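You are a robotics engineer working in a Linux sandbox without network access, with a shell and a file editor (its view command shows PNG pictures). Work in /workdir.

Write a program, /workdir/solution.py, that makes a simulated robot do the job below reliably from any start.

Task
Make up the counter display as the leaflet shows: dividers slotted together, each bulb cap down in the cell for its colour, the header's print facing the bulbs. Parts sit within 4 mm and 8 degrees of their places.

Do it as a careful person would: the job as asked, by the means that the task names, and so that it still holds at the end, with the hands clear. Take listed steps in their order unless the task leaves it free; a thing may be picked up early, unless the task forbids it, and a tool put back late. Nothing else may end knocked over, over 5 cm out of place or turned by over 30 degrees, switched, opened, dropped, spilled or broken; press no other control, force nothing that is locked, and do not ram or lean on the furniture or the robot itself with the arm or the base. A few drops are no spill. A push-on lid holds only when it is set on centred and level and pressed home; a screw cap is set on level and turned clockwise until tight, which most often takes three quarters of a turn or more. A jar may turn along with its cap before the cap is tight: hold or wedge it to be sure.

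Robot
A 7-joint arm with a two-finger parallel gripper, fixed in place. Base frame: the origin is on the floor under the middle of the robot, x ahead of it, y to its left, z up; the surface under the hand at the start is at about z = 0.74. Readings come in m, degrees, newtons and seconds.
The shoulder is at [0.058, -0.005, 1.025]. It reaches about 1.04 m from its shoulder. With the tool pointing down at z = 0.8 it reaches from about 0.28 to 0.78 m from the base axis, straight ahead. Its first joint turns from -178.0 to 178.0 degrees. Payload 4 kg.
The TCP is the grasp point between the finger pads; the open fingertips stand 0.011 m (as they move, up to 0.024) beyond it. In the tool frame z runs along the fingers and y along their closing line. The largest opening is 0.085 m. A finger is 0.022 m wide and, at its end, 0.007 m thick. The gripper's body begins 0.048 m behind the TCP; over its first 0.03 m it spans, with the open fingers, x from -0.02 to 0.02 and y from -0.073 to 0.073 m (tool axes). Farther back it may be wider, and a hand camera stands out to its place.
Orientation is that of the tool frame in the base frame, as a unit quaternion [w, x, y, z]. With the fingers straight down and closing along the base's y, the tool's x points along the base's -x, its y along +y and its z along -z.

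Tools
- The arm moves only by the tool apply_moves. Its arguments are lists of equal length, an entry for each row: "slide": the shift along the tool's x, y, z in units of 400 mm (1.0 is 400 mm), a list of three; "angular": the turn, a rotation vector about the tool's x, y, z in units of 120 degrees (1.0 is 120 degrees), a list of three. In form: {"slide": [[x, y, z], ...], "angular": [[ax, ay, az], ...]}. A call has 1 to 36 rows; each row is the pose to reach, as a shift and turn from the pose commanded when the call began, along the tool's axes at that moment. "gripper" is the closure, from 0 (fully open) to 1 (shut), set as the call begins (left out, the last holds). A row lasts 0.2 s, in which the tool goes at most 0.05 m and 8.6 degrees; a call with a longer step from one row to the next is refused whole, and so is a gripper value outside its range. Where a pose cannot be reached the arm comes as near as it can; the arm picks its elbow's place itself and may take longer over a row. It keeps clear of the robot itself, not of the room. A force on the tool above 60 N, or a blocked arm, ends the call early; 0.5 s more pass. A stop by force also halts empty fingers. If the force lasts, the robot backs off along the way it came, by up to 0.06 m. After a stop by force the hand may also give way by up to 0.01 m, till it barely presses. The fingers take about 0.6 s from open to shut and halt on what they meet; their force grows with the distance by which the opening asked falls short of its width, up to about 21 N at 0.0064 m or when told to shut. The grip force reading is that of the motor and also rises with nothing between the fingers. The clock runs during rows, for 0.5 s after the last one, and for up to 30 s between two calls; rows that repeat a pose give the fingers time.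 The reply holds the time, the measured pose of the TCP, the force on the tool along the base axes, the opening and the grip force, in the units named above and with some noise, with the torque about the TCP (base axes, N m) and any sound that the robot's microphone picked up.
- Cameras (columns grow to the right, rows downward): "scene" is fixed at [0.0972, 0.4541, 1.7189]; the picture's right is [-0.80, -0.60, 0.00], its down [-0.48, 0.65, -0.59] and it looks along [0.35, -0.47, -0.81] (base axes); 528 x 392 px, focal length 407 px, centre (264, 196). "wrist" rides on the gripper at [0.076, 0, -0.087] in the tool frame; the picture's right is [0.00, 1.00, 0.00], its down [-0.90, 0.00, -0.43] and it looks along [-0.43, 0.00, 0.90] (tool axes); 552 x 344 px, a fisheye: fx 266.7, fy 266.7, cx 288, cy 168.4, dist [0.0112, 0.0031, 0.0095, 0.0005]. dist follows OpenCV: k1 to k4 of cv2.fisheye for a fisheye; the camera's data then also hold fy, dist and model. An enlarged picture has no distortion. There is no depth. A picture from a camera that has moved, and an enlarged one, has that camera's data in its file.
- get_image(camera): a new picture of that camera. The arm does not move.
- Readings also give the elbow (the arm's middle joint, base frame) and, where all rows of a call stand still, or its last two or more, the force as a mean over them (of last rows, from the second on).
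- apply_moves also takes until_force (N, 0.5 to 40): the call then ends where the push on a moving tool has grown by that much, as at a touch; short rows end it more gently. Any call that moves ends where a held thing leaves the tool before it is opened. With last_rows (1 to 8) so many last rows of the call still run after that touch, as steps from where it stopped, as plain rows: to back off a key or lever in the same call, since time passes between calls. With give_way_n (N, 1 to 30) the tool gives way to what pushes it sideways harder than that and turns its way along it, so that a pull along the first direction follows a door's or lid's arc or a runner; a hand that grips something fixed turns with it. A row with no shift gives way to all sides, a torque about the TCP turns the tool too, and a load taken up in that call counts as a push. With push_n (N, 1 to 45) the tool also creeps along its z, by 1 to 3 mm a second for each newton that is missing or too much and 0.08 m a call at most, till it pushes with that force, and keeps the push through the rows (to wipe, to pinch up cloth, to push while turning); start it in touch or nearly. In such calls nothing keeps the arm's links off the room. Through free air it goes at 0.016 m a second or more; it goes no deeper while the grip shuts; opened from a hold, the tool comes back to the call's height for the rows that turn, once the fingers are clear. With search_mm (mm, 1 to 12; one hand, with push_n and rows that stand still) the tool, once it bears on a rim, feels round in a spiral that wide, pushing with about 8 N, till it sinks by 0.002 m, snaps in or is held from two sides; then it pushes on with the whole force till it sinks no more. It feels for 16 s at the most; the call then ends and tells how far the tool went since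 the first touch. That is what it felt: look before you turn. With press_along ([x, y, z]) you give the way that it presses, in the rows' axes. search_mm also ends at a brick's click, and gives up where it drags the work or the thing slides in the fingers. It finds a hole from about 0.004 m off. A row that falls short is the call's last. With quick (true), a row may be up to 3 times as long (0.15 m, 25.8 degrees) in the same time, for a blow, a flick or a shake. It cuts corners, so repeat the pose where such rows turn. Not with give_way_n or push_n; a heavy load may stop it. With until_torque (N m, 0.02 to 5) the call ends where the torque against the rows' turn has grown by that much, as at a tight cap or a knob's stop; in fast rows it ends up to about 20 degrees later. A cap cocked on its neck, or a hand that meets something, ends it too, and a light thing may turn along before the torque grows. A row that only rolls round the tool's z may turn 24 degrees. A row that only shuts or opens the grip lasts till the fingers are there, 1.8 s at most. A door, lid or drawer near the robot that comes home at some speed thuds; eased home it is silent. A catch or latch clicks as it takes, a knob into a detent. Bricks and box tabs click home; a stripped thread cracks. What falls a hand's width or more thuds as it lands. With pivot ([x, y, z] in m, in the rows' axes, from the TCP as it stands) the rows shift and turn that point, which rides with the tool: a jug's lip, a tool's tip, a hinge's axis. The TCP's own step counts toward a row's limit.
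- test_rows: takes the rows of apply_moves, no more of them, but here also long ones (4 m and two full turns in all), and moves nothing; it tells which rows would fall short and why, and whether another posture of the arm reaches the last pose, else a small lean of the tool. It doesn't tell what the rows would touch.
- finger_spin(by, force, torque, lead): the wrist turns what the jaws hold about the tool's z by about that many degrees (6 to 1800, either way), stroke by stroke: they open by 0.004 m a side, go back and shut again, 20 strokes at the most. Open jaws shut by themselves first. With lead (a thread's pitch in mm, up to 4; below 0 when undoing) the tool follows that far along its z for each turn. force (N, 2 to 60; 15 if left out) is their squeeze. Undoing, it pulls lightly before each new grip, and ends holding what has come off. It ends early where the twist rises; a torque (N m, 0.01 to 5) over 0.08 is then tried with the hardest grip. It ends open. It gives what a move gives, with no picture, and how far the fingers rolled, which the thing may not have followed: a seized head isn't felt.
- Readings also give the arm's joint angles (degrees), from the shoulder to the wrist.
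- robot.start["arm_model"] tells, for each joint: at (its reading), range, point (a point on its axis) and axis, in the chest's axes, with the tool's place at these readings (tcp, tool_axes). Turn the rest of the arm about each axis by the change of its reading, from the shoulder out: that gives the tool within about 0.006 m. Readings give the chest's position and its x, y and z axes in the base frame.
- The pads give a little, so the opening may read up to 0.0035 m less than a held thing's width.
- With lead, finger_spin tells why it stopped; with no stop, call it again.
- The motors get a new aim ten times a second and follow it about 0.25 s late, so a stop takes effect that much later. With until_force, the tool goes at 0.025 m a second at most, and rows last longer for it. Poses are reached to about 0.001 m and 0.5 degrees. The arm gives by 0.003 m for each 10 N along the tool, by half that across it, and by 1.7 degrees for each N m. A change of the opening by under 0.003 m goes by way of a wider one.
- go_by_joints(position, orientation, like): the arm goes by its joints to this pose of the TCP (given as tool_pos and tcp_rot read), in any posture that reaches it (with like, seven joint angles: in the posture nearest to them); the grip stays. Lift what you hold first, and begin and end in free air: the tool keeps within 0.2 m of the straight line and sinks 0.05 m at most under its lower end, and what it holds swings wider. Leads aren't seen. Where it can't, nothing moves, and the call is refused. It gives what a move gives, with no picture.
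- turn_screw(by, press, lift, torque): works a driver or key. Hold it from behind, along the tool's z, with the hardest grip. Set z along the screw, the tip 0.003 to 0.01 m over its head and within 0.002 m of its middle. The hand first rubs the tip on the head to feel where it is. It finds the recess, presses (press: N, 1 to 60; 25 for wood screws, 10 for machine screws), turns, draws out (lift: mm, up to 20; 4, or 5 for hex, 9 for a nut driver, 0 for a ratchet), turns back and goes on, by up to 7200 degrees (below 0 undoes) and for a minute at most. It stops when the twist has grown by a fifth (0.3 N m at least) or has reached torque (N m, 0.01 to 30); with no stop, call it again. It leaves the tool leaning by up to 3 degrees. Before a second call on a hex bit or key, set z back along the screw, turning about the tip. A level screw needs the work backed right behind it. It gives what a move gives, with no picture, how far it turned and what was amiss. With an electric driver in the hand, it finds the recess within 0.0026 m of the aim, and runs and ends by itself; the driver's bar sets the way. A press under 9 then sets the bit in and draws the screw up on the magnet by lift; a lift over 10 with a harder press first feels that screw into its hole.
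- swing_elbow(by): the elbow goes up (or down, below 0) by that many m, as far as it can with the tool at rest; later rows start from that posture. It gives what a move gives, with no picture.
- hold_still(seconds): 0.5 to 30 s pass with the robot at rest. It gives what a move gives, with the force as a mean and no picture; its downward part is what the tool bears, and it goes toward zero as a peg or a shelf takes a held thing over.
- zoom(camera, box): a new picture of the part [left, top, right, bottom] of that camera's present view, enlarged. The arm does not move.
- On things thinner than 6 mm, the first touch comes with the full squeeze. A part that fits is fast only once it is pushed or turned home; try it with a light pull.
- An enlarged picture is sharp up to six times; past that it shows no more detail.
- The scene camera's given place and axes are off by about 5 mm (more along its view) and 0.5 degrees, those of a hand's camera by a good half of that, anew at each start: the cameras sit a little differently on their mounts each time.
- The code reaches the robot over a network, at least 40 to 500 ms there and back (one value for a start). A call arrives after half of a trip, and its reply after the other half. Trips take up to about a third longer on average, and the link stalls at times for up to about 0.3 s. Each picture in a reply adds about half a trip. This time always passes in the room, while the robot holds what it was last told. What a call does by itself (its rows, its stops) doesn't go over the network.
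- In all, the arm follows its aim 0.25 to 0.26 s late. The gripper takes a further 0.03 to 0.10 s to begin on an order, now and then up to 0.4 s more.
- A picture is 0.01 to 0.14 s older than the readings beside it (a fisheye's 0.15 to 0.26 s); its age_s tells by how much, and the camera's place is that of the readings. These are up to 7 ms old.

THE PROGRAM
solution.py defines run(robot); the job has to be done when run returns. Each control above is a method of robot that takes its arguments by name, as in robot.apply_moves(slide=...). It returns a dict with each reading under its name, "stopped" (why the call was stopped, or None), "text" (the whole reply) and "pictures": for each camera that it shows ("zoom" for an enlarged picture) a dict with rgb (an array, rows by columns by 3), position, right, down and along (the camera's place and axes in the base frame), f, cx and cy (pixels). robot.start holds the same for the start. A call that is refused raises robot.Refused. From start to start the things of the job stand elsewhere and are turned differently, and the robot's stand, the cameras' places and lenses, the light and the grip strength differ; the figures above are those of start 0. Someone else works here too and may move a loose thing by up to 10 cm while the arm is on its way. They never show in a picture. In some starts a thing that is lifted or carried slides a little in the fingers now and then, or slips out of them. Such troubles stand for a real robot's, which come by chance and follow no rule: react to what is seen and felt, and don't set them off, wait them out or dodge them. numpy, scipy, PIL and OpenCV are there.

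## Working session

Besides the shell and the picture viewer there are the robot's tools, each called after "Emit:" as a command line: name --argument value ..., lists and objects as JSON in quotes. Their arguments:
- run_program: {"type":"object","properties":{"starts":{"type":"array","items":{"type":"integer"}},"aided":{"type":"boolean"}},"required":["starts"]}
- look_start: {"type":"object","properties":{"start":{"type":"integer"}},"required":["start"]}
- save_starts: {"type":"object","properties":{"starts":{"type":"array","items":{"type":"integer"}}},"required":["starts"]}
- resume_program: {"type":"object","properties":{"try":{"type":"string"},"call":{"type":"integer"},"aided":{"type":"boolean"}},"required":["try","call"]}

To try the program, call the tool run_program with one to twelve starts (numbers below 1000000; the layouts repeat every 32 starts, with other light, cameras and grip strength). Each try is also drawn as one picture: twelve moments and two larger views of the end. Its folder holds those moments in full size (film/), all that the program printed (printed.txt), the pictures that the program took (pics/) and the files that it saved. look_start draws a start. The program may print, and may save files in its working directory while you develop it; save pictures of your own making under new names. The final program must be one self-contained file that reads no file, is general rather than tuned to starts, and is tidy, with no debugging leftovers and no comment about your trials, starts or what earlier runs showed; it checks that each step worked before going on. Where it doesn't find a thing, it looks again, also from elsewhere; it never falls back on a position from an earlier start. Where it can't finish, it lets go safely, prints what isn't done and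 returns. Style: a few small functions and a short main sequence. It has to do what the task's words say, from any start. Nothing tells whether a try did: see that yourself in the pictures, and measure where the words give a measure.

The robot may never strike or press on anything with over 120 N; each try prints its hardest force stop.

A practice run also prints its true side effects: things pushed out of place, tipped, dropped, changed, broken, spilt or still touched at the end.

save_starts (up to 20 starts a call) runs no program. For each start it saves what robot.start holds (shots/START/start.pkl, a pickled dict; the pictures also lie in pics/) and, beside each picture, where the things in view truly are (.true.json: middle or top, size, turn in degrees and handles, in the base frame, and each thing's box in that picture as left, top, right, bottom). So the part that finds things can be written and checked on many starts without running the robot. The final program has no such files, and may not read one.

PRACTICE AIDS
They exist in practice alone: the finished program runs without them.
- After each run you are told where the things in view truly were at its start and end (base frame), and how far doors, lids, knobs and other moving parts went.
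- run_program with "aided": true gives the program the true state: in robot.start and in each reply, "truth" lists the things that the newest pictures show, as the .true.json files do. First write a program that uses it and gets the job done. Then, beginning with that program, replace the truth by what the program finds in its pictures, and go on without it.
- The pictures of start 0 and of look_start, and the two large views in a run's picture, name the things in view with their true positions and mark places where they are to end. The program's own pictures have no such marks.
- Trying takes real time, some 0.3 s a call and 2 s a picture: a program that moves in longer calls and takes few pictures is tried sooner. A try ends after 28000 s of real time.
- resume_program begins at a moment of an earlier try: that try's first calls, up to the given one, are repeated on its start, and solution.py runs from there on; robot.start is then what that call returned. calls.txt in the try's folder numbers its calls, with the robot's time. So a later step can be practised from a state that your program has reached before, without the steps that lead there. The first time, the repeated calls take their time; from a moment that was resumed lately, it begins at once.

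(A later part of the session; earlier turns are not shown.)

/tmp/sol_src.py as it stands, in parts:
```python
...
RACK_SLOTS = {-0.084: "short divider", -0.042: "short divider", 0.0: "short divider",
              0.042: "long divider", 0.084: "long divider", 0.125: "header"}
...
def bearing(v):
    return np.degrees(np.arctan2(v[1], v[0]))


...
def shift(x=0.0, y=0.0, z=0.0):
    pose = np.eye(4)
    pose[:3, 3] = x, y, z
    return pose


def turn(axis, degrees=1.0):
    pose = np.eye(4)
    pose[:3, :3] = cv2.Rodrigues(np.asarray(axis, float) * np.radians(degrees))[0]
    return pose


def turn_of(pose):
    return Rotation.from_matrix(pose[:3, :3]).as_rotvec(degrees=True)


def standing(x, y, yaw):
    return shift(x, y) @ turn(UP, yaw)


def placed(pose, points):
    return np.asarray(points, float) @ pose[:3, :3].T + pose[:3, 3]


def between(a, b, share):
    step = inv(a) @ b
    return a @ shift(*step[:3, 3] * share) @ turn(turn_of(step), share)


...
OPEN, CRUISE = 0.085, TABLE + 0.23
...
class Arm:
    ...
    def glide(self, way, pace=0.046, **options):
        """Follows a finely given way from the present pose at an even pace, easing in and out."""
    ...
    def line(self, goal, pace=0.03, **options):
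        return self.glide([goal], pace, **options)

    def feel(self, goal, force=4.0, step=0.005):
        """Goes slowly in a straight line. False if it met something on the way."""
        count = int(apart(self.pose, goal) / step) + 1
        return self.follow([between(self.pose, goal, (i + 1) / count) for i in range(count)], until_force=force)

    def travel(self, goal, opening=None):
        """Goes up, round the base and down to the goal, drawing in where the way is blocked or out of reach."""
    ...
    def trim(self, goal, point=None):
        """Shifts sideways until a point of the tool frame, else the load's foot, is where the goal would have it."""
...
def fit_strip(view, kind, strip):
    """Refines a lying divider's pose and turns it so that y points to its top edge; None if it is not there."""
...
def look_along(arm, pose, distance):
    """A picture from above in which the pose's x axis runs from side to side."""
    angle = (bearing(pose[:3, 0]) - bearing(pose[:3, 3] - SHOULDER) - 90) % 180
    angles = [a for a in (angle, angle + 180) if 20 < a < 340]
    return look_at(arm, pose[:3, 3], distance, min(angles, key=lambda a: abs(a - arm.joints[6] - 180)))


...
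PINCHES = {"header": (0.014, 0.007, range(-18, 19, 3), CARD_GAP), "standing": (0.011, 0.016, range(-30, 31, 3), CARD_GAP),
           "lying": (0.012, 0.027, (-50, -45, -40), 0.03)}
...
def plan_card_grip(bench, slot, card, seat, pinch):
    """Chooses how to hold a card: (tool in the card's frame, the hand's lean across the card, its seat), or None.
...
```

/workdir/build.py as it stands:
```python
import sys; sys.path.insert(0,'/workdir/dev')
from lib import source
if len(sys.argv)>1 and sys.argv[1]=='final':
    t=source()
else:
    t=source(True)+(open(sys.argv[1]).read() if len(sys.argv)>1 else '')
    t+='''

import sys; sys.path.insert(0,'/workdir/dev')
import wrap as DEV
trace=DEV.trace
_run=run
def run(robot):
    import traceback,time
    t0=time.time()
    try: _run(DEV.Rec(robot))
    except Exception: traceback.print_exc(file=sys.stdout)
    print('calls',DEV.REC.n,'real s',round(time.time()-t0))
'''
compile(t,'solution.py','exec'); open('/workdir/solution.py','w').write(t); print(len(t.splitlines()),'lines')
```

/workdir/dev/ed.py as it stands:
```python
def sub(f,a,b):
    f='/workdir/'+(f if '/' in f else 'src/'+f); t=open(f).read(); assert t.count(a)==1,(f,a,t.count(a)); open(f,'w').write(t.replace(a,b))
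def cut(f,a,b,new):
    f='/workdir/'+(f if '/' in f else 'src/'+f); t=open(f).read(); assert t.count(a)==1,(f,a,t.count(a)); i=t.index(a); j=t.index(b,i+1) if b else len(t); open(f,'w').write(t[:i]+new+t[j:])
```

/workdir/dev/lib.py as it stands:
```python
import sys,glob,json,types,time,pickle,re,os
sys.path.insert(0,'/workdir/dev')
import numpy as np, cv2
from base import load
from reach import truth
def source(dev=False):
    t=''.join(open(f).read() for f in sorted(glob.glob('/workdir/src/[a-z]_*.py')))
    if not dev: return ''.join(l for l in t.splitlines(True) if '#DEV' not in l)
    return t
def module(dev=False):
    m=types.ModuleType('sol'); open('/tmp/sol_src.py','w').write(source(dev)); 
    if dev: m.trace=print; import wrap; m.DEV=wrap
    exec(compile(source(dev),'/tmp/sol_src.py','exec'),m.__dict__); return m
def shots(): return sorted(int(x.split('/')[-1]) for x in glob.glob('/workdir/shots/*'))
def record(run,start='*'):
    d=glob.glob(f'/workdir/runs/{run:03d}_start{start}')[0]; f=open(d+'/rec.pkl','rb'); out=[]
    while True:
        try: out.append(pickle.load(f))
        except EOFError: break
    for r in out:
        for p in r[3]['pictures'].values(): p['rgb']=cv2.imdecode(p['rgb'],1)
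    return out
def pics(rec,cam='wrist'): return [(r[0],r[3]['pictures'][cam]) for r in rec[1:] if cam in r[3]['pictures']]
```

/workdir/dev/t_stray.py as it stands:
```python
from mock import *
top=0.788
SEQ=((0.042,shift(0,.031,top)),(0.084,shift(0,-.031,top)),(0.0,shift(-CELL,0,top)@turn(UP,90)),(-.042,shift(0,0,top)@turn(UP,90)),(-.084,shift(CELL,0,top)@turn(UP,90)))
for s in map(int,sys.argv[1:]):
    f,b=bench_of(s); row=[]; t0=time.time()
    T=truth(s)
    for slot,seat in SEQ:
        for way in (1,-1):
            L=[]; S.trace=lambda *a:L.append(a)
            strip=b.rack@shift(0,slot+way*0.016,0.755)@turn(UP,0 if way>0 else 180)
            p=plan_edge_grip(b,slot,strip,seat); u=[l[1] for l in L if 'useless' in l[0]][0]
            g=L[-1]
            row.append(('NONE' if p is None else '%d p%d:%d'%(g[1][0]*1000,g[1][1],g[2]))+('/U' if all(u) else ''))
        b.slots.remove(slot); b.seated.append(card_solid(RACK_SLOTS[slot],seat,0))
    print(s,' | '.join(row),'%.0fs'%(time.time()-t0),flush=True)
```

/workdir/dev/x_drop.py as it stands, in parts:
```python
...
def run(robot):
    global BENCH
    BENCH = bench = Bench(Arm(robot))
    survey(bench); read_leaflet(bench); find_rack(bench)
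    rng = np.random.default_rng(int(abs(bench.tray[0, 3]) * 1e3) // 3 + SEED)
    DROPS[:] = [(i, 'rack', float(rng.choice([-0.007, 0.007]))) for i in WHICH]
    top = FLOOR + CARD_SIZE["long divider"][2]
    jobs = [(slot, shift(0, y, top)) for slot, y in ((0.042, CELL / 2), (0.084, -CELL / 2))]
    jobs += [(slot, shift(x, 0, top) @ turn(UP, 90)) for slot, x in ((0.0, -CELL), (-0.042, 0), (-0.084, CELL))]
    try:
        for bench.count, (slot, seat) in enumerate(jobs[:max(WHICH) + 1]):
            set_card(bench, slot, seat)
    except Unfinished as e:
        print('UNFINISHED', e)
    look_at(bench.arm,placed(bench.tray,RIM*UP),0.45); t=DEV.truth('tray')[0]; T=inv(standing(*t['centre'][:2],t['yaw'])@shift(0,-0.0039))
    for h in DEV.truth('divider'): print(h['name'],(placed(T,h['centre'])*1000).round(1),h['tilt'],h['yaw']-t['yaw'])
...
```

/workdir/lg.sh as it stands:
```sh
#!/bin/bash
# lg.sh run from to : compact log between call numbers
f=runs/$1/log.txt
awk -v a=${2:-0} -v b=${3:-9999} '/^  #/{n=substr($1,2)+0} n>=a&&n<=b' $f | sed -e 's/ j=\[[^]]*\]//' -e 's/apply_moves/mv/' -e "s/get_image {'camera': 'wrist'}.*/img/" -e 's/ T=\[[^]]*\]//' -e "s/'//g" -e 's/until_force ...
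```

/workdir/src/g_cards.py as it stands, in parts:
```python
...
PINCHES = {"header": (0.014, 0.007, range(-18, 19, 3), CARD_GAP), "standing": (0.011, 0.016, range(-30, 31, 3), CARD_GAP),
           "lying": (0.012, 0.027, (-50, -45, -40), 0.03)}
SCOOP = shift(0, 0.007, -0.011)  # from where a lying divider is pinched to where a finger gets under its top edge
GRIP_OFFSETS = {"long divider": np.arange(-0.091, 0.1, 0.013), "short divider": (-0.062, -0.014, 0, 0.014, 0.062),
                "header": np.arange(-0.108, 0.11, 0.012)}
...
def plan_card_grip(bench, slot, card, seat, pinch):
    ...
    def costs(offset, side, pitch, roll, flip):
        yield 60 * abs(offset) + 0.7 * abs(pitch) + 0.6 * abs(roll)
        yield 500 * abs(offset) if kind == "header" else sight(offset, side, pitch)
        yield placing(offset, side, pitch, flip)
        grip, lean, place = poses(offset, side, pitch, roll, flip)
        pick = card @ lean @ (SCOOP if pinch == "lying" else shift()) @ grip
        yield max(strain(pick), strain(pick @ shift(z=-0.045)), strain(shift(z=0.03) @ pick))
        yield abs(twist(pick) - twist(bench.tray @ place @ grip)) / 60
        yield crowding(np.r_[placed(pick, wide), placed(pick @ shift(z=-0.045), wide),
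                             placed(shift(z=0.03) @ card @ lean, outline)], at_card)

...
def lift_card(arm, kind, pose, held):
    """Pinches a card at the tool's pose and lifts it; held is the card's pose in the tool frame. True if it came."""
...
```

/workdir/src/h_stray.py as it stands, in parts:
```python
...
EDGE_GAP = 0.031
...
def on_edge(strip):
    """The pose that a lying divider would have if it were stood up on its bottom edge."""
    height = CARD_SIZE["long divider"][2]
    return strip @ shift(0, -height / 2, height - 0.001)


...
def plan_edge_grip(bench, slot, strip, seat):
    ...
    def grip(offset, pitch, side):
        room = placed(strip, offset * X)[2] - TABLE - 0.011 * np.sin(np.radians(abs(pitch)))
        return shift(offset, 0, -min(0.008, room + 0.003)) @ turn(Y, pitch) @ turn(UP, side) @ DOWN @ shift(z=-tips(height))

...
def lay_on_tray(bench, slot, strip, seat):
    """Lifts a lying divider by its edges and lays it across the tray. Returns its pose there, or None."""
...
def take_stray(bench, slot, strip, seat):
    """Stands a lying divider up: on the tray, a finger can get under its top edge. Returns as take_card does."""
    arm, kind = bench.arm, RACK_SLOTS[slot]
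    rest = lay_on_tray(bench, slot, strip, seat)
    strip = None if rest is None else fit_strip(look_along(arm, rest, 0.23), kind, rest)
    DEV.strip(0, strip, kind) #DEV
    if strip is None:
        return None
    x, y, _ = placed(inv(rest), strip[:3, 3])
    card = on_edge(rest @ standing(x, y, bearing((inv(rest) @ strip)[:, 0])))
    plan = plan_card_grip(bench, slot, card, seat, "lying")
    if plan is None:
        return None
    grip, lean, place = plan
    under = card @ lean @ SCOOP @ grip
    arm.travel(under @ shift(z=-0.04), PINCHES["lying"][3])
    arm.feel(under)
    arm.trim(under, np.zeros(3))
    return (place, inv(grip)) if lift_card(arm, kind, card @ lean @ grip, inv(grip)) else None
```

View /workdir/v/a.png

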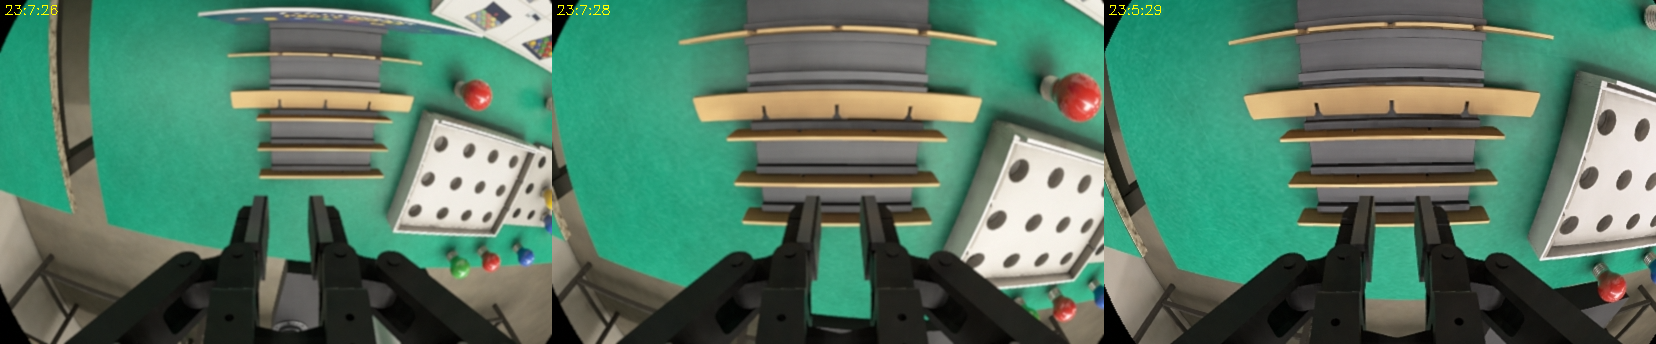

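```bash
cd /workdir && python - <<'EOF'
import sys; sys.path.insert(0,'dev')
from ed import *
sub('h_stray.py','-min(0.008, room + 0.003))','-min(0.013, room + 0.003))')
EOF
python build.py dev/x_pinch.py
```

```text
1397 lines
```

Emit:
run_program --starts '[7,5]' --aided true

```text
start 7: the program ran to its end; ended at 430 s after 205 calls; force stops 0; side effects: none; picture: runs/024_start7/film.png
truly, at the start (base frame, m): display tray middle [0.425, -0.065, 0.769], turned -89.0 degrees; long divider middle [0.525, 0.227, 0.761], turned -80.0 degrees; long divider middle [0.567, 0.234, 0.761], turned -80.0 degrees; short divider middle [0.401, 0.205, 0.761], turned -80.0 degrees; short divider middle [0.443, 0.213, 0.761], turned -80.0 degrees; short divider middle [0.484, 0.22, 0.761], turned -80.0 degrees; header card middle [0.606, 0.241, 0.823], turned -80.0 degrees; yellow party bulb middle [0.548, -0.519, 0.776], turned -36.0 degrees; blue party bulb middle [0.55, -0.403, 0.776], turned 61.0 degrees; green party bulb middle [0.617, -0.22, 0.776], turned -157.0 degrees; red party bulb middle [0.573, 0.016, 0.776], turned -111.0 degrees; blue party bulb middle [0.275, -0.359, 0.776], turned -64.0 degrees; green party bulb middle [0.441, -0.44, 0.78], turned -90.0 degrees; red party bulb middle [0.264, -0.224, 0.776], turned 136.0 degrees; yellow party bulb middle [0.44, -0.316, 0.78], turned -90.0 degrees; green party bulb middle [0.248, -0.134, 0.776], turned 45.0 degrees
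truly, at the end (base frame, m): display tray middle [0.425, -0.064, 0.769], turned -89.0 degrees; long divider middle [0.428, -0.106, 0.791], turned -179.0 degrees; long divider middle [0.567, 0.234, 0.761], turned -80.0 degrees; short divider middle [0.401, 0.205, 0.761], turned -80.0 degrees; short divider middle [0.443, 0.213, 0.761], turned -80.0 degrees; short divider middle [0.484, 0.22, 0.761], turned -80.0 degrees; header card middle [0.606, 0.241, 0.823], turned -80.0 degrees; yellow party bulb middle [0.548, -0.519, 0.776], turned -36.0 degrees; blue party bulb middle [0.55, -0.403, 0.776], turned 61.0 degrees; green party bulb middle [0.617, -0.22, 0.776], turned -157.0 degrees; red party bulb middle [0.573, 0.016, 0.776], turned -111.0 degrees; blue party bulb middle [0.275, -0.359, 0.776], turned -64.0 degrees; green party bulb middle [0.441, -0.44, 0.78], turned -90.0 degrees; red party bulb middle [0.264, -0.224, 0.776], turned 136.0 degrees; yellow party bulb middle [0.44, -0.316, 0.78], turned -90.0 degrees; green party bulb middle [0.248, -0.134, 0.776], turned 45.0 degrees
scoop 45 0.0 w 0.003 F [-0.7  0.1  4.7] w2 0.0026 err [-1.  -0.8  6.9] tilt 46 [0.802, 0.845]
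scoop 55 0.0 w 0.0024 F [ 1.  -1.4  2.7] w2 0.0024 err [-2.4  0.1  2.9] tilt 55 [0.805, 0.845]
squeeze 45 0.0 w 0.0027 F [-0.1  0.6 -0.3] w2 0.0027 err [-2.9 -0.9 -3.3] tilt 45 [0.808, 0.852]
squeeze 50 0.052 w 0.0025 F [-0.4  0.  -0.2] w2 0.0025 err [-55.2  -0.8  -3.6] tilt 50 [0.807, 0.848]
once 45 0.0 w 0.003 F [-1.8 -4.  12.9] w2 0.0026 err [-2.1 -2.2  5.5] tilt 45 [0.801, 0.845]
once 50 0.052 w 0.0028 F [-2.3 -3.8 10.4] w2 0.0025 err [-52.3  -1.5   4.9] tilt 50 [0.805, 0.841]
calls 205 real s 279

start 5: the program ran to its end; ended at 437 s after 198 calls; force stops 0; side effects: none; picture: runs/024_start5/film.png
truly, at the start (base frame, m): display tray middle [0.461, 0.092, 0.769], turned -91.0 degrees; long divider middle [0.537, 0.397, 0.761], turned -87.0 degrees; long divider middle [0.579, 0.399, 0.761], turned -87.0 degrees; short divider middle [0.412, 0.39, 0.761], turned -87.0 degrees; short divider middle [0.454, 0.393, 0.761], turned -87.0 degrees; short divider middle [0.496, 0.395, 0.761], turned -87.0 degrees; header card middle [0.619, 0.401, 0.823], turned -87.0 degrees; yellow party bulb middle [0.745, -0.208, 0.776], turned 79.0 degrees; blue party bulb middle [0.324, -0.352, 0.776], turned 151.0 degrees; green party bulb middle [0.321, -0.251, 0.776], turned -60.0 degrees; red party bulb middle [0.642, 0.128, 0.776], turned 84.0 degrees; blue party bulb middle [0.475, -0.235, 0.78], turned -91.0 degrees; green party bulb middle [0.71, -0.313, 0.776], turned 20.0 degrees; red party bulb middle [0.371, -0.095, 0.776], turned 28.0 degrees; yellow party bulb middle [0.664, 0.0, 0.776], turned 142.0 degrees; green party bulb middle [0.627, -0.245, 0.776], turned 137.0 degrees
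truly, at the end (base frame, m): display tray middle [0.461, 0.092, 0.769], turned -91.0 degrees; long divider middle [0.457, 0.053, 0.79], turned 1.0 degrees; long divider middle [0.579, 0.399, 0.761], turned -87.0 degrees; short divider middle [0.412, 0.39, 0.761], turned -87.0 degrees; short divider middle [0.454, 0.393, 0.761], turned -87.0 degrees; short divider middle [0.496, 0.395, 0.761], turned -87.0 degrees; header card middle [0.619, 0.401, 0.823], turned -87.0 degrees; yellow party bulb middle [0.745, -0.208, 0.776], turned 79.0 degrees; blue party bulb middle [0.324, -0.352, 0.776], turned 151.0 degrees; green party bulb middle [0.321, -0.251, 0.776], turned -60.0 degrees; red party bulb middle [0.642, 0.128, 0.776], turned 84.0 degrees; blue party bulb middle [0.475, -0.235, 0.78], turned -91.0 degrees; green party bulb middle [0.71, -0.313, 0.776], turned 20.0 degrees; red party bulb middle [0.371, -0.095, 0.776], turned 28.0 degrees; yellow party bulb middle [0.664, 0.0, 0.776], turned 142.0 degrees; red party bulb middle [0.294, 0.063, 0.776], turned 20.0 degrees
scoop 45 0.0 w 0.0028 F [-1.   0.5  6. ] w2 0.0024 err [-2.  -0.2  3.2] tilt 46 [0.805, 0.846]
scoop 55 0.0 w 0.0029 F [1.1 2.1 5.1] w2 0.0027 err [ 0.1 -0.8  3.9] tilt 55 [0.805, 0.845]
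squeeze 45 0.0 w 0.0024 F [-0.2  0.  -1.1] w2 0.0024 err [-1.   0.7 -4. ] tilt 45 [0.808, 0.851]
squeeze 50 0.052 w 0.0021 F [1.3 0.3 1.5] w2 0.0021 err [-53.6   0.5  -2. ] tilt 50 [0.806, 0.85]
once 45 0.0 w 0.0023 F [-0.6  5.5 10.7] w2 0.0023 err [-1.   2.4  4.5] tilt 46 [0.802, 0.845]
once 50 0.052 w 0.0027 F [-1.5  4.7 10.5] w2 0.0022 err [-52.8   1.6   2.6] tilt 50 [0.805, 0.843]
calls 198 real s 279
```

```bash
cd /workdir && python - <<'EOF'
import sys; sys.path.insert(0,'dev')
from ed import *
sub('g_cards.py','''           "lying": (0.012, 0.027, (-50, -45, -40), 0.03)}
SCOOP = shift(0, 0.007, -0.011)  # from where a lying divider is pinched to where a finger gets under its top edge
''','''           "lying": (0.011, 0.026, (-50, -45), 0.031)}
ASTRIDE = shift(0, 0.009, -0.018)  # from the pinch to where the fingers have both edges of a lying divider between them
''')
sub('g_cards.py','(SCOOP if pinch','(ASTRIDE if pinch')
cut('h_stray.py','''    under = card @ lean @ SCOOP @ grip
''',None,'''    arm.travel(card @ lean @ ASTRIDE @ grip @ shift(z=-0.045), EDGE_GAP)
    arm.feel(card @ lean @ ASTRIDE @ grip)
    arm.trim(card @ lean @ ASTRIDE @ grip, np.zeros(3))
    for width, share in ((0.018, 1), (0.0135, 1), (0.009, 1), (0.005, 0.75), (0.005, 0.5), (0.005, 0.25), (0.005, 0)):
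        arm.line(card @ between(shift(), lean, share) @ shift(0, width / 2, ASTRIDE[2, 3]) @ grip, gripper=1 - width / OPEN)
    return (place, inv(grip)) if lift_card(arm, kind, card @ grip, inv(grip)) else None
''')
EOF
sed -n '/^def take_stray/,$p' src/h_stray.py
```

```text
def take_stray(bench, slot, strip, seat):
    """Stands a lying divider up: on the tray, a finger can get under its top edge. Returns as take_card does."""
    arm, kind = bench.arm, RACK_SLOTS[slot]
    rest = lay_on_tray(bench, slot, strip, seat)
    strip = None if rest is None else fit_strip(look_along(arm, rest, 0.23), kind, rest)
    DEV.strip(0, strip, kind) #DEV
    if strip is None:
        return None
    x, y, _ = placed(inv(rest), strip[:3, 3])
    card = on_edge(rest @ standing(x, y, bearing((inv(rest) @ strip)[:, 0])))
    plan = plan_card_grip(bench, slot, card, seat, "lying")
    if plan is None:
        return None
    grip, lean, place = plan
    arm.travel(card @ lean @ ASTRIDE @ grip @ shift(z=-0.045), EDGE_GAP)
    arm.feel(card @ lean @ ASTRIDE @ grip)
    arm.trim(card @ lean @ ASTRIDE @ grip, np.zeros(3))
    for width, share in ((0.018, 1), (0.0135, 1), (0.009, 1), (0.005, 0.75), (0.005, 0.5), (0.005, 0.25), (0.005, 0)):
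        arm.line(card @ between(shift(), lean, share) @ shift(0, width / 2, ASTRIDE[2, 3]) @ grip, gripper=1 - width / OPEN)
    return (place, inv(grip)) if lift_card(arm, kind, card @ grip, inv(grip)) else None
```

```bash
cd /workdir && python - <<'EOF'
import sys; sys.path.insert(0,'dev')
from ed import *
cut('h_stray.py','''def take_stray(''',None,'''def stand_up(arm, card, lean, grip):
    """Squeezes a divider that lies on the tray, with the hand leaning so that its edges slide round, then turns
    it upright. The upper finger keeps still meanwhile, as a stop for the bottom edge."""
    hinge, astride = shift(z=PINCHES["lying"][1]), card @ lean @ ASTRIDE @ grip
    arm.travel(astride @ shift(z=-0.045), EDGE_GAP)
    arm.feel(astride)
    arm.trim(astride, np.zeros(3))
    for width in (0.018, 0.0135, 0.009, 0.005):
        arm.grip(width)
        hand = shift(0, width / 2, ASTRIDE[2, 3]) @ grip
        arm.line(card @ lean @ hand)
    arm.glide([card @ inv(hinge) @ turn(turn_of(lean), share) @ hinge @ hand for share in np.linspace(1, 0, 10)])


def take_stray(bench, slot, strip, seat):
    """Takes a lying divider by way of the tray, where a finger can get under it. Returns as take_card does."""
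    arm, kind = bench.arm, RACK_SLOTS[slot]
    rest = lay_on_tray(bench, slot, strip, seat)
    strip = None if rest is None else fit_strip(look_along(arm, rest, 0.23), kind, rest)
    DEV.strip(0, strip, kind) #DEV
    if strip is None:
        return None
    x, y, _ = placed(inv(rest), strip[:3, 3])
    card = on_edge(rest @ standing(x, y, bearing((inv(rest) @ strip)[:, 0])))
    plan = plan_card_grip(bench, slot, card, seat, "lying")
    if plan is None:
        return None
    grip, lean, place = plan
    stand_up(arm, card, lean, grip)
    return (place, inv(grip)) if lift_card(arm, kind, card @ grip, inv(grip)) else None
''')
sub('h_stray.py','height - 0.001)','height)')
EOF
cd dev; python t_stray.py 7 14 2 | cut -c1-200; cd ..; sed -i 's/rng.choice(\[-0.007, 0.007\])/rng.choice([-0.011, -0.007, 0.007, 0.011])/' dev/x_drop.py; python build.py dev/x_drop.py
```

```text
7 -114 p0:36 | -114 p0:11 | -125 p0:35 | -114 p0:18 | -90 p0:9 | -90 p0:30 | -90 p0:9 | 90 p0:30 | -90 p0:9 | -90 p0:9 51s
14 114 p0:36 | -125 p0:12 | NONE | -125 p0:19 | -90 p0:9 | -90 p0:30 | -90 p0:9 | -90 p0:30 | -90 p0:9 | -90 p0:9 57s
2 114 p0:36 | -114 p0:11 | 114 p8:41 | -114 p0:18 | 90 p0:9 | -90 p0:30 | -90 p0:9 | -90 p0:30 | -90 p0:9 | -90 p0:9 42s
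1404 lines
```

Emit:
run_program --starts '[7,5]' --aided true

```text
start 7: the program ran to its end; ended at 512 s after 239 calls; force stops 0; side effects: none; picture: runs/025_start7/film.png
truly, at the start (base frame, m): display tray middle [0.425, -0.065, 0.769], turned -89.0 degrees; long divider middle [0.525, 0.227, 0.761], turned -80.0 degrees; long divider middle [0.567, 0.234, 0.761], turned -80.0 degrees; short divider middle [0.401, 0.205, 0.761], turned -80.0 degrees; short divider middle [0.443, 0.213, 0.761], turned -80.0 degrees; short divider middle [0.484, 0.22, 0.761], turned -80.0 degrees; header card middle [0.606, 0.241, 0.823], turned -80.0 degrees; yellow party bulb middle [0.548, -0.519, 0.776], turned -36.0 degrees; blue party bulb middle [0.55, -0.403, 0.776], turned 61.0 degrees; green party bulb middle [0.617, -0.22, 0.776], turned -157.0 degrees; red party bulb middle [0.573, 0.016, 0.776], turned -111.0 degrees; blue party bulb middle [0.275, -0.359, 0.776], turned -64.0 degrees; green party bulb middle [0.441, -0.44, 0.78], turned -90.0 degrees; red party bulb middle [0.264, -0.224, 0.776], turned 136.0 degrees; yellow party bulb middle [0.44, -0.316, 0.78], turned -90.0 degrees; green party bulb middle [0.248, -0.134, 0.776], turned 45.0 degrees
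truly, at the end (base frame, m): display tray middle [0.425, -0.065, 0.769], turned -89.0 degrees; long divider middle [0.452, -0.063, 0.775], turned -89.0 degrees; long divider middle [0.391, -0.066, 0.775], turned 91.0 degrees; short divider middle [0.401, 0.206, 0.761], turned -80.0 degrees; short divider middle [0.442, 0.213, 0.761], turned -80.0 degrees; short divider middle [0.402, -0.105, 0.801], turned 1.0 degrees; header card middle [0.611, 0.244, 0.823], turned -80.0 degrees; yellow party bulb middle [0.548, -0.519, 0.776], turned -36.0 degrees; blue party bulb middle [0.55, -0.403, 0.776], turned 61.0 degrees; green party bulb middle [0.617, -0.22, 0.776], turned -157.0 degrees; red party bulb middle [0.573, 0.016, 0.776], turned -111.0 degrees; blue party bulb middle [0.275, -0.359, 0.776], turned -64.0 degrees; green party bulb middle [0.441, -0.44, 0.78], turned -90.0 degrees; red party bulb middle [0.264, -0.224, 0.776], turned 136.0 degrees; yellow party bulb middle [0.44, -0.316, 0.78], turned -90.0 degrees; green party bulb middle [0.248, -0.134, 0.776], turned 45.0 degrees
UNFINISHED a short divider could not be taken
long divider [ -1.5  30.9 775. ] 0 0.0
long divider [  0.4 -30.1 775. ] 0 180.0
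short divider [-271.4  -15.4  761. ] 0 9.0
short divider [-277.7   25.7  761. ] 0 9.0
short divider [ 39.6 -19.8 801. ] 180 90.0
calls 239 real s 378

start 5: the program ran to its end; ended at 349 s after 146 calls; force stops 1, the hardest at 68 N; side effects: cd short1 is still touched; picture: runs/025_start5/film.png
truly, at the start (base frame, m): display tray middle [0.461, 0.092, 0.769], turned -91.0 degrees; long divider middle [0.537, 0.397, 0.761], turned -87.0 degrees; long divider middle [0.579, 0.399, 0.761], turned -87.0 degrees; short divider middle [0.412, 0.39, 0.761], turned -87.0 degrees; short divider middle [0.454, 0.393, 0.761], turned -87.0 degrees; short divider middle [0.496, 0.395, 0.761], turned -87.0 degrees; header card middle [0.619, 0.401, 0.823], turned -87.0 degrees; yellow party bulb middle [0.745, -0.208, 0.776], turned 79.0 degrees; blue party bulb middle [0.324, -0.352, 0.776], turned 151.0 degrees; green party bulb middle [0.321, -0.251, 0.776], turned -60.0 degrees; red party bulb middle [0.642, 0.128, 0.776], turned 84.0 degrees; blue party bulb middle [0.475, -0.235, 0.78], turned -91.0 degrees; green party bulb middle [0.71, -0.313, 0.776], turned 20.0 degrees; red party bulb middle [0.371, -0.095, 0.776], turned 28.0 degrees; yellow party bulb middle [0.664, 0.0, 0.776], turned 142.0 degrees; green party bulb middle [0.627, -0.245, 0.776], turned 137.0 degrees
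truly, at the end (base frame, m): display tray middle [0.461, 0.092, 0.769], turned -91.0 degrees; long divider middle [0.458, 0.051, 0.802], turned 178.0 degrees; long divider middle [0.463, 0.053, 0.803], turned -2.0 degrees; short divider middle [0.43, 0.341, 0.761], turned -74.0 degrees; short divider middle [0.452, 0.087, 1.115], turned -139.0 degrees; short divider middle [0.51, 0.368, 0.761], turned -74.0 degrees; header card middle [0.633, 0.403, 0.823], turned -74.0 degrees; yellow party bulb middle [0.745, -0.208, 0.776], turned 79.0 degrees; blue party bulb middle [0.324, -0.352, 0.776], turned 151.0 degrees; green party bulb middle [0.321, -0.251, 0.776], turned -60.0 degrees; red party bulb middle [0.642, 0.128, 0.776], turned 84.0 degrees; blue party bulb middle [0.475, -0.235, 0.78], turned -91.0 degrees; green party bulb middle [0.71, -0.313, 0.776], turned 20.0 degrees; red party bulb middle [0.371, -0.095, 0.776], turned 28.0 degrees; yellow party bulb middle [0.664, 0.0, 0.776], turned 142.0 degrees; green party bulb middle [0.627, -0.245, 0.776], turned 137.0 degrees
UNFINISHED a long divider would not go in
long divider [ 41.    1.6 802. ] 175 269.0
long divider [ 39.    6.6 803. ] 175 89.0
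short divider [-248.4  -31.4  761. ] 0 17.0
short divider [   5.2   -5.  1115. ] 20 -48.0
short divider [-276.8   48.1  761. ] 0 17.0
calls 146 real s 255
```

```bash
cd /workdir && F='^  #[0-9]+ (img)|tray fit|   end |card fit|rack \[|useless|GRIP \(\(.*-4[05], '; ./lg.sh 025_start5 22 146 165 | grep -v -E "$F" | head -125
```

```text
  #22 mv {rows: 7} t=54.9 p=[0.5352, 0.4479, 0.8162] F=[-0.3, -0.5, -0.6] w=0.0025 g=17.8  
NOTE test drop rack 0.007
  #23 mv {rows: 4} t=56.4 p=[0.542, 0.4483, 0.8159] F=[0.4, 0.5, -0.4] w=0.0025 g=17.5  
  #24 mv {rows: 5} t=58.2 p=[0.5445, 0.4485, 0.8007] F=[-0.6, -0.1, -0.6] w=0.0025 g=18.0  
  #25 mv {gripper: 0.765, rows: 1} t=59.4 p=[0.5445, 0.4485, 0.8009] F=[-1.0, -0.4, 1.2] w=0.0201 g=0.1  
  #26 hold_still {seconds: 1.0} t=61.1 p=[0.5444, 0.4485, 0.8008] F=[0.1, -0.1, -0.4] w=0.0201 g=0.0  
NOTE card slipped
  #27 mv {gripper: 0.776, rows: 1} t=62.1 p=[0.5445, 0.4485, 0.8009] F=[-0.4, 0.0, 0.4] w=0.0201 g=0.1  
  #28 mv {rows: 5} t=63.9 p=[0.5489, 0.4492, 0.8501] F=[0.0, -0.3, -0.1] w=0.0201 g=0.0  
  #29 mv {rows: 18} t=68.3 p=[0.5408, 0.448, 1.0196] F=[0.8, -0.2, -0.4] w=0.0201 g=0.1  
   stray 0.7576101 [0.5588 0.3983 0.758 ]
  #31 mv {rows: 7} t=74.0 p=[0.5288, 0.3956, 0.8973] F=[-0.1, 0.4, 0.4] w=0.0201 g=0.0  
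   strip fit [-0.0028 -0.0003  0.001  -1.9166 -0.2636  0.0087] [0.9583 1.     1.     0.9583] [np.float32(0.012725592), np.float32(0.6518846)]
NOTE strip 0.79 [0.557 0.398 0.759] top toward 5 slope -1.9
   TRUE strip err mm [-2.4 -0.2 -2.1] {name: long divider, centre: [0.557, 0.4, 0.757], size: [0.254, 0.003, 0.026], yaw: -85.0, tilt: 90, foot_top_z: [0.756, 0.758]
GRIP ((-0.125), 0, 0, 1) 34.58947963037507
  #33 mv {gripper: 0.635, rows: 20} t=83.0 p=[0.547, 0.5195, 0.8133] F=[0.5, -0.2, 0.0] w=0.0308 g=0.1  
  #34 mv {rows: 2} t=84.2 p=[0.547, 0.5194, 0.8133] F=[0.2, 0.4, -0.3] w=0.0308 g=0.2  
  #35 mv {rows: 2} t=85.4 p=[0.5478, 0.5203, 0.8135] F=[-0.6, 0.1, -0.3] w=0.0308 g=0.2  
  #36 mv {uf: 3.0, rows: 14} t=88.7 p=[0.5487, 0.5217, 0.7848] F=[-0.3, -0.3, 1.3] w=0.0308 g=0.1 stopped in row 13: force; the commanded pose now lies on the rows l
   edge grip stopped [0.0013 0.0002 0.0106]
  #37 mv {gripper: 1.0, rows: 1} t=89.8 p=[0.5487, 0.5216, 0.7847] F=[0.0, 0.0, -0.4] w=0.0 g=19.1  
  #38 mv {gripper: 0.635, rows: 1} t=91.2 p=[0.5487, 0.5216, 0.7847] F=[0.8, -0.1, -0.5] w=0.031 g=0.0  
  #39 mv {rows: 5} t=92.9 p=[0.5477, 0.5205, 0.8345] F=[-0.2, 0.4, 0.3] w=0.031 g=0.0  
   strip none 0
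  #40 mv {rows: 18} t=97.4 p=[0.5242, 0.5039, 1.0184] F=[-0.4, -0.2, -0.5] w=0.031 g=0.0  
   stray 0.8711481 [0.5564 0.4027 0.758 ]
  #42 mv {rows: 8} t=103.0 p=[0.5258, 0.4014, 0.8976] F=[0.1, -0.6, -0.2] w=0.031 g=0.0  
   strip fit [ 0.0005  0.0001  0.0007 -0.7329  0.1891  0.0194] [0.9583 1.     1.     1.    ] [np.float32(0.010056555), np.float32(0.66543937)]
NOTE strip 0.91 [0.556 0.399 0.759] top toward 4 slope -0.7
   TRUE strip err mm [-0.7  0.7 -1.8] {name: long divider, centre: [0.557, 0.4, 0.757], size: [0.254, 0.003, 0.026], yaw: -86.0, tilt: 90, foot_top_z: [0.756, 0.758]
GRIP ((-0.08333333333333334), 0, 180, 0) 32.492851228197544
  #44 mv {gripper: 0.635, rows: 20} t=111.8 p=[0.5492, 0.4804, 0.8102] F=[-0.5, 0.1, 0.2] w=0.031 g=0.1  
  #45 mv {rows: 2} t=112.9 p=[0.5501, 0.482, 0.8091] F=[-0.5, 0.4, 0.1] w=0.031 g=0.1  
  #46 mv {rows: 2} t=114.1 p=[0.5509, 0.4811, 0.8105] F=[0.7, -0.2, 0.0] w=0.031 g=0.0  
  #47 mv {uf: 3.0, rows: 14} t=117.5 p=[0.5501, 0.4814, 0.7795] F=[-0.2, -0.5, 0.8] w=0.031 g=0.1 stopped in row 13: force; the commanded pose now lies on the rows l
   edge grip stopped [-0.0005 -0.0005  0.0087]
  #48 mv {gripper: 1.0, rows: 1} t=119.0 p=[0.5494, 0.4829, 0.7818] F=[-0.7, 0.1, 3.4] w=0.0 g=18.4  
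  #49 mv {gripper: 0.635, rows: 1} t=120.9 p=[0.5495, 0.4829, 0.782] F=[0.6, 0.5, 0.2] w=0.0308 g=0.0  
  #50 mv {rows: 5} t=122.6 p=[0.5513, 0.481, 0.8295] F=[-0.2, 0.2, -0.1] w=0.0308 g=0.1  
   strip none 0
  #51 mv {rows: 18} t=127.0 p=[0.5268, 0.4646, 1.0197] F=[0.2, 0.2, 0.4] w=0.0308 g=0.0  
   stray 0.8657502 [0.6039 0.3954 0.742 ]
  #53 mv {rows: 8} t=132.1 p=[0.5742, 0.394, 0.8803] F=[-0.3, -0.3, -0.4] w=0.0308 g=0.0  
   strip none 0.487481
  #55 mv {rows: 9} t=135.3 p=[0.4866, 0.2426, 1.0236] F=[0.6, -0.2, 0.1] w=0.0308 g=0.1  
   stray 0.7829338 [0.5575 0.383  0.774 ]
  #57 mv {rows: 8} t=140.3 p=[0.5264, 0.3821, 0.9138] F=[-0.4, -0.4, 0.1] w=0.0308 g=0.0  
   strip fit [ 0.0018  0.0008 -0.0018  0.1846  0.533   0.0161] [0.9167 0.5833 1.     0.75  ] [np.float32(0.010071754), np.float32(0.63212776)]
NOTE strip 0.9 [0.559 0.401 0.756] top toward 2 slope 0.2
   TRUE strip err mm [ 0.8  0.3 -2.2] {name: long divider, centre: [0.559, 0.4, 0.754], size: [0.254, 0.003, 0.026], yaw: -89.0, tilt: 110, foot_top_z: [0.748, 0.76]
GRIP ((-0.11458333333333333), 0, 0, 1) 34.35253200991278
  #59 mv {gripper: 0.635, rows: 20} t=149.1 p=[0.5568, 0.5139, 0.8066] F=[0.6, 1.0, -0.6] w=0.0308 g=0.1  
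  #60 mv {rows: 2} t=150.2 p=[0.5564, 0.5145, 0.8065] F=[-0.6, 0.0, 0.7] w=0.0308 g=0.1  
  #61 mv {rows: 2} t=151.4 p=[0.5555, 0.5154, 0.8067] F=[-0.3, 0.7, -0.4] w=0.0308 g=0.1  
  #62 mv {uf: 3.0, rows: 14} t=155.0 p=[0.5559, 0.5158, 0.7667] F=[-0.6, -0.9, 0.3] w=0.0308 g=0.1  
  #63 mv {gripper: 1.0, rows: 1} t=156.1 p=[0.5558, 0.516, 0.7668] F=[0.7, -0.6, 1.2] w=0.0252 g=23.2  
  #64 mv {rows: 8} t=158.5 p=[0.5561, 0.5161, 0.8019] F=[0.6, -0.5, -0.1] w=0.0252 g=22.8  
  #65 mv {rows: 22} t=163.7 p=[0.574, 0.0477, 0.8612] F=[-0.3, 0.9, 0.1] w=0.0023 g=17.6  
   held None tray [0.0008 0.0005]
   TRUE held divider moved in hand mm (tool axes) [-0.2  0.9  2.2] left after look None tilt 163
  #67 mv {uf: 3.0, rows: 11} t=167.2 p=[0.5732, 0.0505, 0.8155] F=[0.5, -0.3, 0.4] w=0.0023 g=17.4 stopped in row 11: force; the commanded pose now lies on the rows 
  #68 mv {gripper: 0.588, rows: 1} t=168.3 p=[0.5742, 0.0497, 0.8156] F=[0.0, 0.3, -0.1] w=0.0347 g=0.0  
  #69 mv {rows: 5} t=170.1 p=[0.5717, 0.0496, 0.866] F=[0.6, 0.3, 0.6] w=0.0347 g=0.1  
  #70 mv {rows: 18} t=174.5 p=[0.4622, 0.0794, 0.9284] F=[-0.4, 0.3, 0.2] w=0.0347 g=0.0  
   strip fit [ 0.0004  0.      0.0176  1.6582  0.1026 -0.6758] [1.     0.0833 0.9167 0.5   ] [np.float32(0.13725504), np.float32(0.03180608)]
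   strip none 0
  #72 mv {rows: 17} t=179.2 p=[0.4533, 0.0796, 1.0217] F=[-0.4, -0.1, 0.6] w=0.0347 g=0.1  
   stray 0.29715312 [0.4655 0.0446 0.742 ]
  #74 mv {rows: 11} t=185.1 p=[0.5285, 0.3941, 1.0208] F=[0.1, -0.7, 0.4] w=0.0347 g=0.0  
   stray 0.881991 [0.6019 0.3999 0.742 ]
  #76 mv {rows: 7} t=190.1 p=[0.5705, 0.3975, 0.8818] F=[1.0, 0.0, 0.8] w=0.0347 g=0.1  
   strip none 0.3151121
  #78 mv {rows: 9} t=193.4 p=[0.4873, 0.2419, 1.0229] F=[-0.1, 0.1, 0.8] w=0.0347 g=0.1  
   stray 0.7679494 [0.5997 0.3826 0.774 ]
  #80 mv {rows: 8} t=198.4 p=[0.5692, 0.3819, 0.9136] F=[0.8, 0.5, 0.4] w=0.0347 g=0.2  
   strip fit [ 0.0002 -0.0023  0.0135 -0.0525 -0.531  -0.1881] [1.   0.75 1.   1.  ] [np.float32(0.012813121), np.float32(0.40453577)]
NOTE strip 0.76 [0.6   0.399 0.755] top toward 2 slope -0.1
   TRUE strip err mm [ 0.1  3.  -2.5] {name: long divider, centre: [0.603, 0.399, 0.753], size: [0.254, 0.003, 0.026], yaw: -88.0, tilt: 109, foot_top_z: [0.748, 0.7
GRIP ((0.11458333333333331), 0, 180, 0) 37.59248028088718
  #82 mv {gripper: 0.635, rows: 20} t=206.8 p=[0.6317, 0.287, 0.8818] F=[-0.5, 1.1, 6.1] w=0.0353 g=0.3 stopped in row 20: the force on the tool passed its limit at 
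  #83 mv {rows: 2} t=207.9 p=[0.6056, 0.281, 0.8666] F=[-0.2, -0.4, 0.1] w=0.0353 g=0.1  stops so far: 1, the hardest at 68 N
  #84 mv {rows: 2} t=209.1 p=[0.6056, 0.2838, 0.8663] F=[0.5, -0.1, -0.2] w=0.0353 g=0.0  stops so far: 1, the hardest at 68 N
  #85 mv {uf: 3.0, rows: 34} t=214.6 p=[0.6054, 0.2843, 0.7998] F=[-2.2, -1.4, -0.3] w=0.0353 g=0.2 stopped in row 24: force; the commanded pose now lies on the rows
   edge grip stopped [0.0003 0.0001 0.0332]
  #86 mv {gripper: 1.0, rows: 1} t=216.0 p=[0.6062, 0.2846, 0.8002] F=[0.2, 0.5, 0.3] w=0.0 g=18.3  stops so far: 1, the hardest at 68 N
  #87 mv {gripper: 0.635, rows: 1} t=217.1 p=[0.6056, 0.2846, 0.7996] F=[-2.3, -0.1, -2.0] w=0.031 g=0.2  stops so far: 1, the hardest at 68 N
  #88 mv {rows: 5} t=218.9 p=[0.6049, 0.2841, 0.8518] F=[0.5, -0.3, -0.9] w=0.031 g=0.0  stops so far: 1, the hardest at 68 N
   strip none 0
  #89 mv {rows: 18} t=223.3 p=[0.5956, 0.2841, 1.0223] F=[1.0, 0.0, -0.3] w=0.031 g=0.1  stops so far: 1, the hardest at 68 N
   stray 0.87819517 [0.6081 0.396  0.742 ]
  #91 mv {rows: 8} t=228.5 p=[0.5781, 0.3869, 0.881] F=[0.2, 0.4, 0.8] w=0.031 g=0.0  stops so far: 1, the hardest at 68 N
   strip none 0.41218272
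  #93 mv {rows: 7} t=231.4 p=[0.5277, 0.3934, 1.0215] F=[0.7, -0.5, -1.2] w=0.031 g=0.1  stops so far: 1, the hardest at 68 N
   stray 0.85698897 [0.6099 0.3959 0.742 ]
  #95 mv {rows: 7} t=236.8 p=[0.5801, 0.3864, 0.8817] F=[-0.4, 0.4, 0.5] w=0.031 g=0.1  stops so far: 1, the hardest at 68 N
   strip none 0.2976225
  #97 mv {rows: 9} t=240.1 p=[0.4885, 0.2426, 1.0239] F=[-0.3, 0.0, 0.7] w=0.031 g=0.0  stops so far: 1, the hardest at 68 N
   stray 0.56613445 [0.6077 0.3826 0.774 ]
  #99 mv {rows: 8} t=245.4 p=[0.5789, 0.3751, 0.9129] F=[0.3, 0.8, -0.7] w=0.031 g=0.0  stops so far: 1, the hardest at 68 N
   strip fit [ 0.0006 -0.002   0.0136 -0.3689  0.9355 -0.0784] [1.     0.7083 1.     0.75  ] [np.float32(0.014030844), np.float32(0.48723745)]
NOTE strip 0.83 [0.61  0.394 0.756] top toward 16 slope -0.4
   TRUE strip err mm [ 0.1  1.5 -2.6] {name: long divider, centre: [0.611, 0.394, 0.753], size: [0.254, 0.003, 0.026], yaw: -74.0, tilt: 109, foot_top_z: [0.748, 0.7
GRIP ((0.125), 16, 180, 0) 20.5
  #101 mv {gripper: 0.635, rows: 20} t=252.8 p=[0.6508, 0.2542, 0.8038] F=[-0.5, 0.2, 0.0] w=0.031 g=0.1  stops so far: 1, the hardest at 68 N
  #102 mv {rows: 2} t=254.0 p=[0.6485, 0.2564, 0.8042] F=[0.0, -0.9, 0.1] w=0.031 g=0.1  stops so far: 1, the hardest at 68 N
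  #103 mv {rows: 2} t=255.2 p=[0.6484, 0.2564, 0.804] F=[0.3, 0.1, 0.1] w=0.031 g=0.1  stops so far: 1, the hardest at 68 N
  #104 mv {uf: 3.0, rows: 14} t=258.8 p=[0.6468, 0.2665, 0.7658] F=[-2.1, -1.7, 0.3] w=0.031 g=0.0  stops so far: 1, the hardest at 68 N
  #105 mv {gripper: 1.0, rows: 1} t=259.9 p=[0.6469, 0.2668, 0.7661] F=[0.3, -0.9, 0.6] w=0.0252 g=22.9  stops so far: 1, the hardest at 68 N
  #106 mv {rows: 8} t=262.3 p=[0.6463, 0.2663, 0.8009] F=[0.8, -0.6, -0.8] w=0.0252 g=23.3  stops so far: 1, the hardest at 68 N
  #107 mv {rows: 19} t=267.0 p=[0.5922, 0.0474, 0.8625] F=[0.4, 0.5, -0.4] w=0.0252 g=23.3  stops so far: 1, the hardest at 68 N
   held None tray [-0.0001  0.0003]
   TRUE held divider moved in hand mm (tool axes) [ -3.7   0.2 -10.7] left after look None tilt 110
  #109 mv {uf: 3.0, rows: 11} t=269.7 p=[0.5911, 0.0482, 0.8415] F=[-0.1, 0.4, -0.4] w=0.0049 g=22.5 stopped in row 7: force; the commanded pose now lies on the rows
  #110 mv {gripper: 0.588, rows: 1} t=271.0 p=[0.5919, 0.0481, 0.8415] F=[0.4, 0.2, 0.3] w=0.0353 g=0.1  stops so far: 1, the hardest at 68 N
  #111 mv {rows: 5} t=272.8 p=[0.5962, 0.0472, 0.8912] F=[-0.5, 0.2, -0.6] w=0.0353 g=0.2  stops so far: 1, the hardest at 68 N
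  #112 mv {rows: 18} t=277.2 p=[0.4614, 0.0818, 0.9287] F=[-0.8, 0.4, 0.0] w=0.0353 g=0.0  stops so far: 1, the hardest at 68 N
   strip fit [ 0.0002 -0.0008  0.0232  0.9502  0.0401 -0.5938] [0.875  0.25   1.     0.5417] [np.float32(0.028783113), np.float32(0.16056275)]
   strip none 0
  #114 mv {rows: 17} t=281.9 p=[0.4521, 0.0809, 1.0213] F=[-0.3, -0.6, 0.6] w=0.0353 g=0.2  stops so far: 1, the hardest at 68 N
   stray 0.40516692 [0.4694 0.0462 0.742 ]
  #116 mv {rows: 18} t=289.0 p=[0.4706, 0.0772, 0.8789] F=[-0.5, 0.3, -0.1] w=0.0353 g=0.1  stops so far: 1, the hardest at 68 N
   strip fit [ 0.0089  0.0023  0.0075  4.1802 -1.8926 -0.3097] [1.     0.0833 0.9583 0.0417] [np.float32(0.11790845), np.float32(0.049099803)]
   strip none 0.58278936
  #118 mv {rows: 18} t=294.1 p=[0.5288, 0.3938, 1.0227] F=[-0.5, 0.3, 0.6] w=0.0353 g=0.0  stops so far: 1, the hardest at 68 N
```

```bash
cd /workdir && python dev/ev.py 25 | head -2 | tail -1 | tr ';' '\n'; grep -E 'TRUE (held|strip)|seated ends|short of' runs/025_start7/log.txt | cut -c1-190
```

```text
025_start7 (2 puts): #21 test drop rack 0.007
 #25 card slipped
 #31 strip 0.84 [0.543 0.231 0.759] top toward 12 slope -0.7
 #38 slid divider [-1.8 -2.2 -8. ] tilt 110
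 #43 strip 0.0 [ 0.428 -0.102  0.792] top toward -88 slope -4.7
 #75 test drop rack 0.007
 #79 card slipped
 #85 strip 0.87 [0.562 0.229 0.759] top toward -170 slope -0.4
 #93 notray
 #93 slid divider [ -4.4  -0.1 -10.7] tilt 90
 #97 slid divider [-1.7 -0.3 -5.9] tilt 90
 #102 strip 0.0 [ 0.427 -0.107  0.792] top toward -89 slope -4.6
 #109 SLIP p=[0.4792, -0.1141, 0.8054]
 #133 test drop rack 0.007
 #137 card slipped
 #143 strip 0.91 [0.502 0.222 0.756] top toward 10 slope 0.1
 #152 slid divider [ 0.7  1.  -5. ] tilt 167
   TRUE strip err mm [-1.1  0.2 -1.7] {'name': 'long divider', 'centre': [0.543, 0.232, 0.757], 'size': [0.254, 0.003, 0.026], 'yaw': -78.0, 'tilt': 90, 'foot_top_z': [0.756, 0.758]}
   TRUE held divider moved in hand mm (tool axes) [-1.8 -2.2 -8. ] left after look None tilt 110
   TRUE strip err mm [ 0.7 -0.5 -2.2] {'name': 'long divider', 'centre': [0.427, -0.102, 0.79], 'size': [0.254, 0.003, 0.026], 'yaw': -179.0, 'tilt': 90, 'foot_top_z': [0.778, 0.803]}
   TRUE held divider moved in hand mm (tool axes) [-1.7 -0.6 -1. ] left after look [ 0.3 -0.6 -1. ] tilt 0
   short of seat 0.0025100648943577886
   seated ends [-0.6 -0.4]
   TRUE strip err mm [-0.9 -0.4 -1.9] {'name': 'long divider', 'centre': [0.563, 0.228, 0.757], 'size': [0.254, 0.003, 0.026], 'yaw': -80.0, 'tilt': 90, 'foot_top_z': [0.756, 0.758]}
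   TRUE held divider moved in hand mm (tool axes) [ -4.4  -0.1 -10.7] left after look None tilt 90
   TRUE held divider moved in hand mm (tool axes) [-1.7 -0.3 -5.9] left after look None tilt 90
   TRUE strip err mm [ 0.7  0.2 -1.9] {'name': 'long divider', 'centre': [0.426, -0.107, 0.79], 'size': [0.254, 0.003, 0.026], 'yaw': 1.0, 'tilt': 90, 'foot_top_z': [0.778, 0.803]}
   TRUE held divider moved in hand mm (tool axes) [-0.1  0.2 -1.1] left after look [ 0.4  0.2 -1.1] tilt 0
   short of seat -0.0008715832189055694
   seated ends [0.5 0.6]
   TRUE strip err mm [ 0.4  0.2 -2. ] {'name': 'short divider', 'centre': [0.502, 0.222, 0.754], 'size': [0.184, 0.003, 0.026], 'yaw': -80.0, 'tilt': 111, 'foot_top_z': [0.748, 0.76]}
   TRUE held divider moved in hand mm (tool axes) [ 0.7  1.  -5. ] left after look None tilt 167
```

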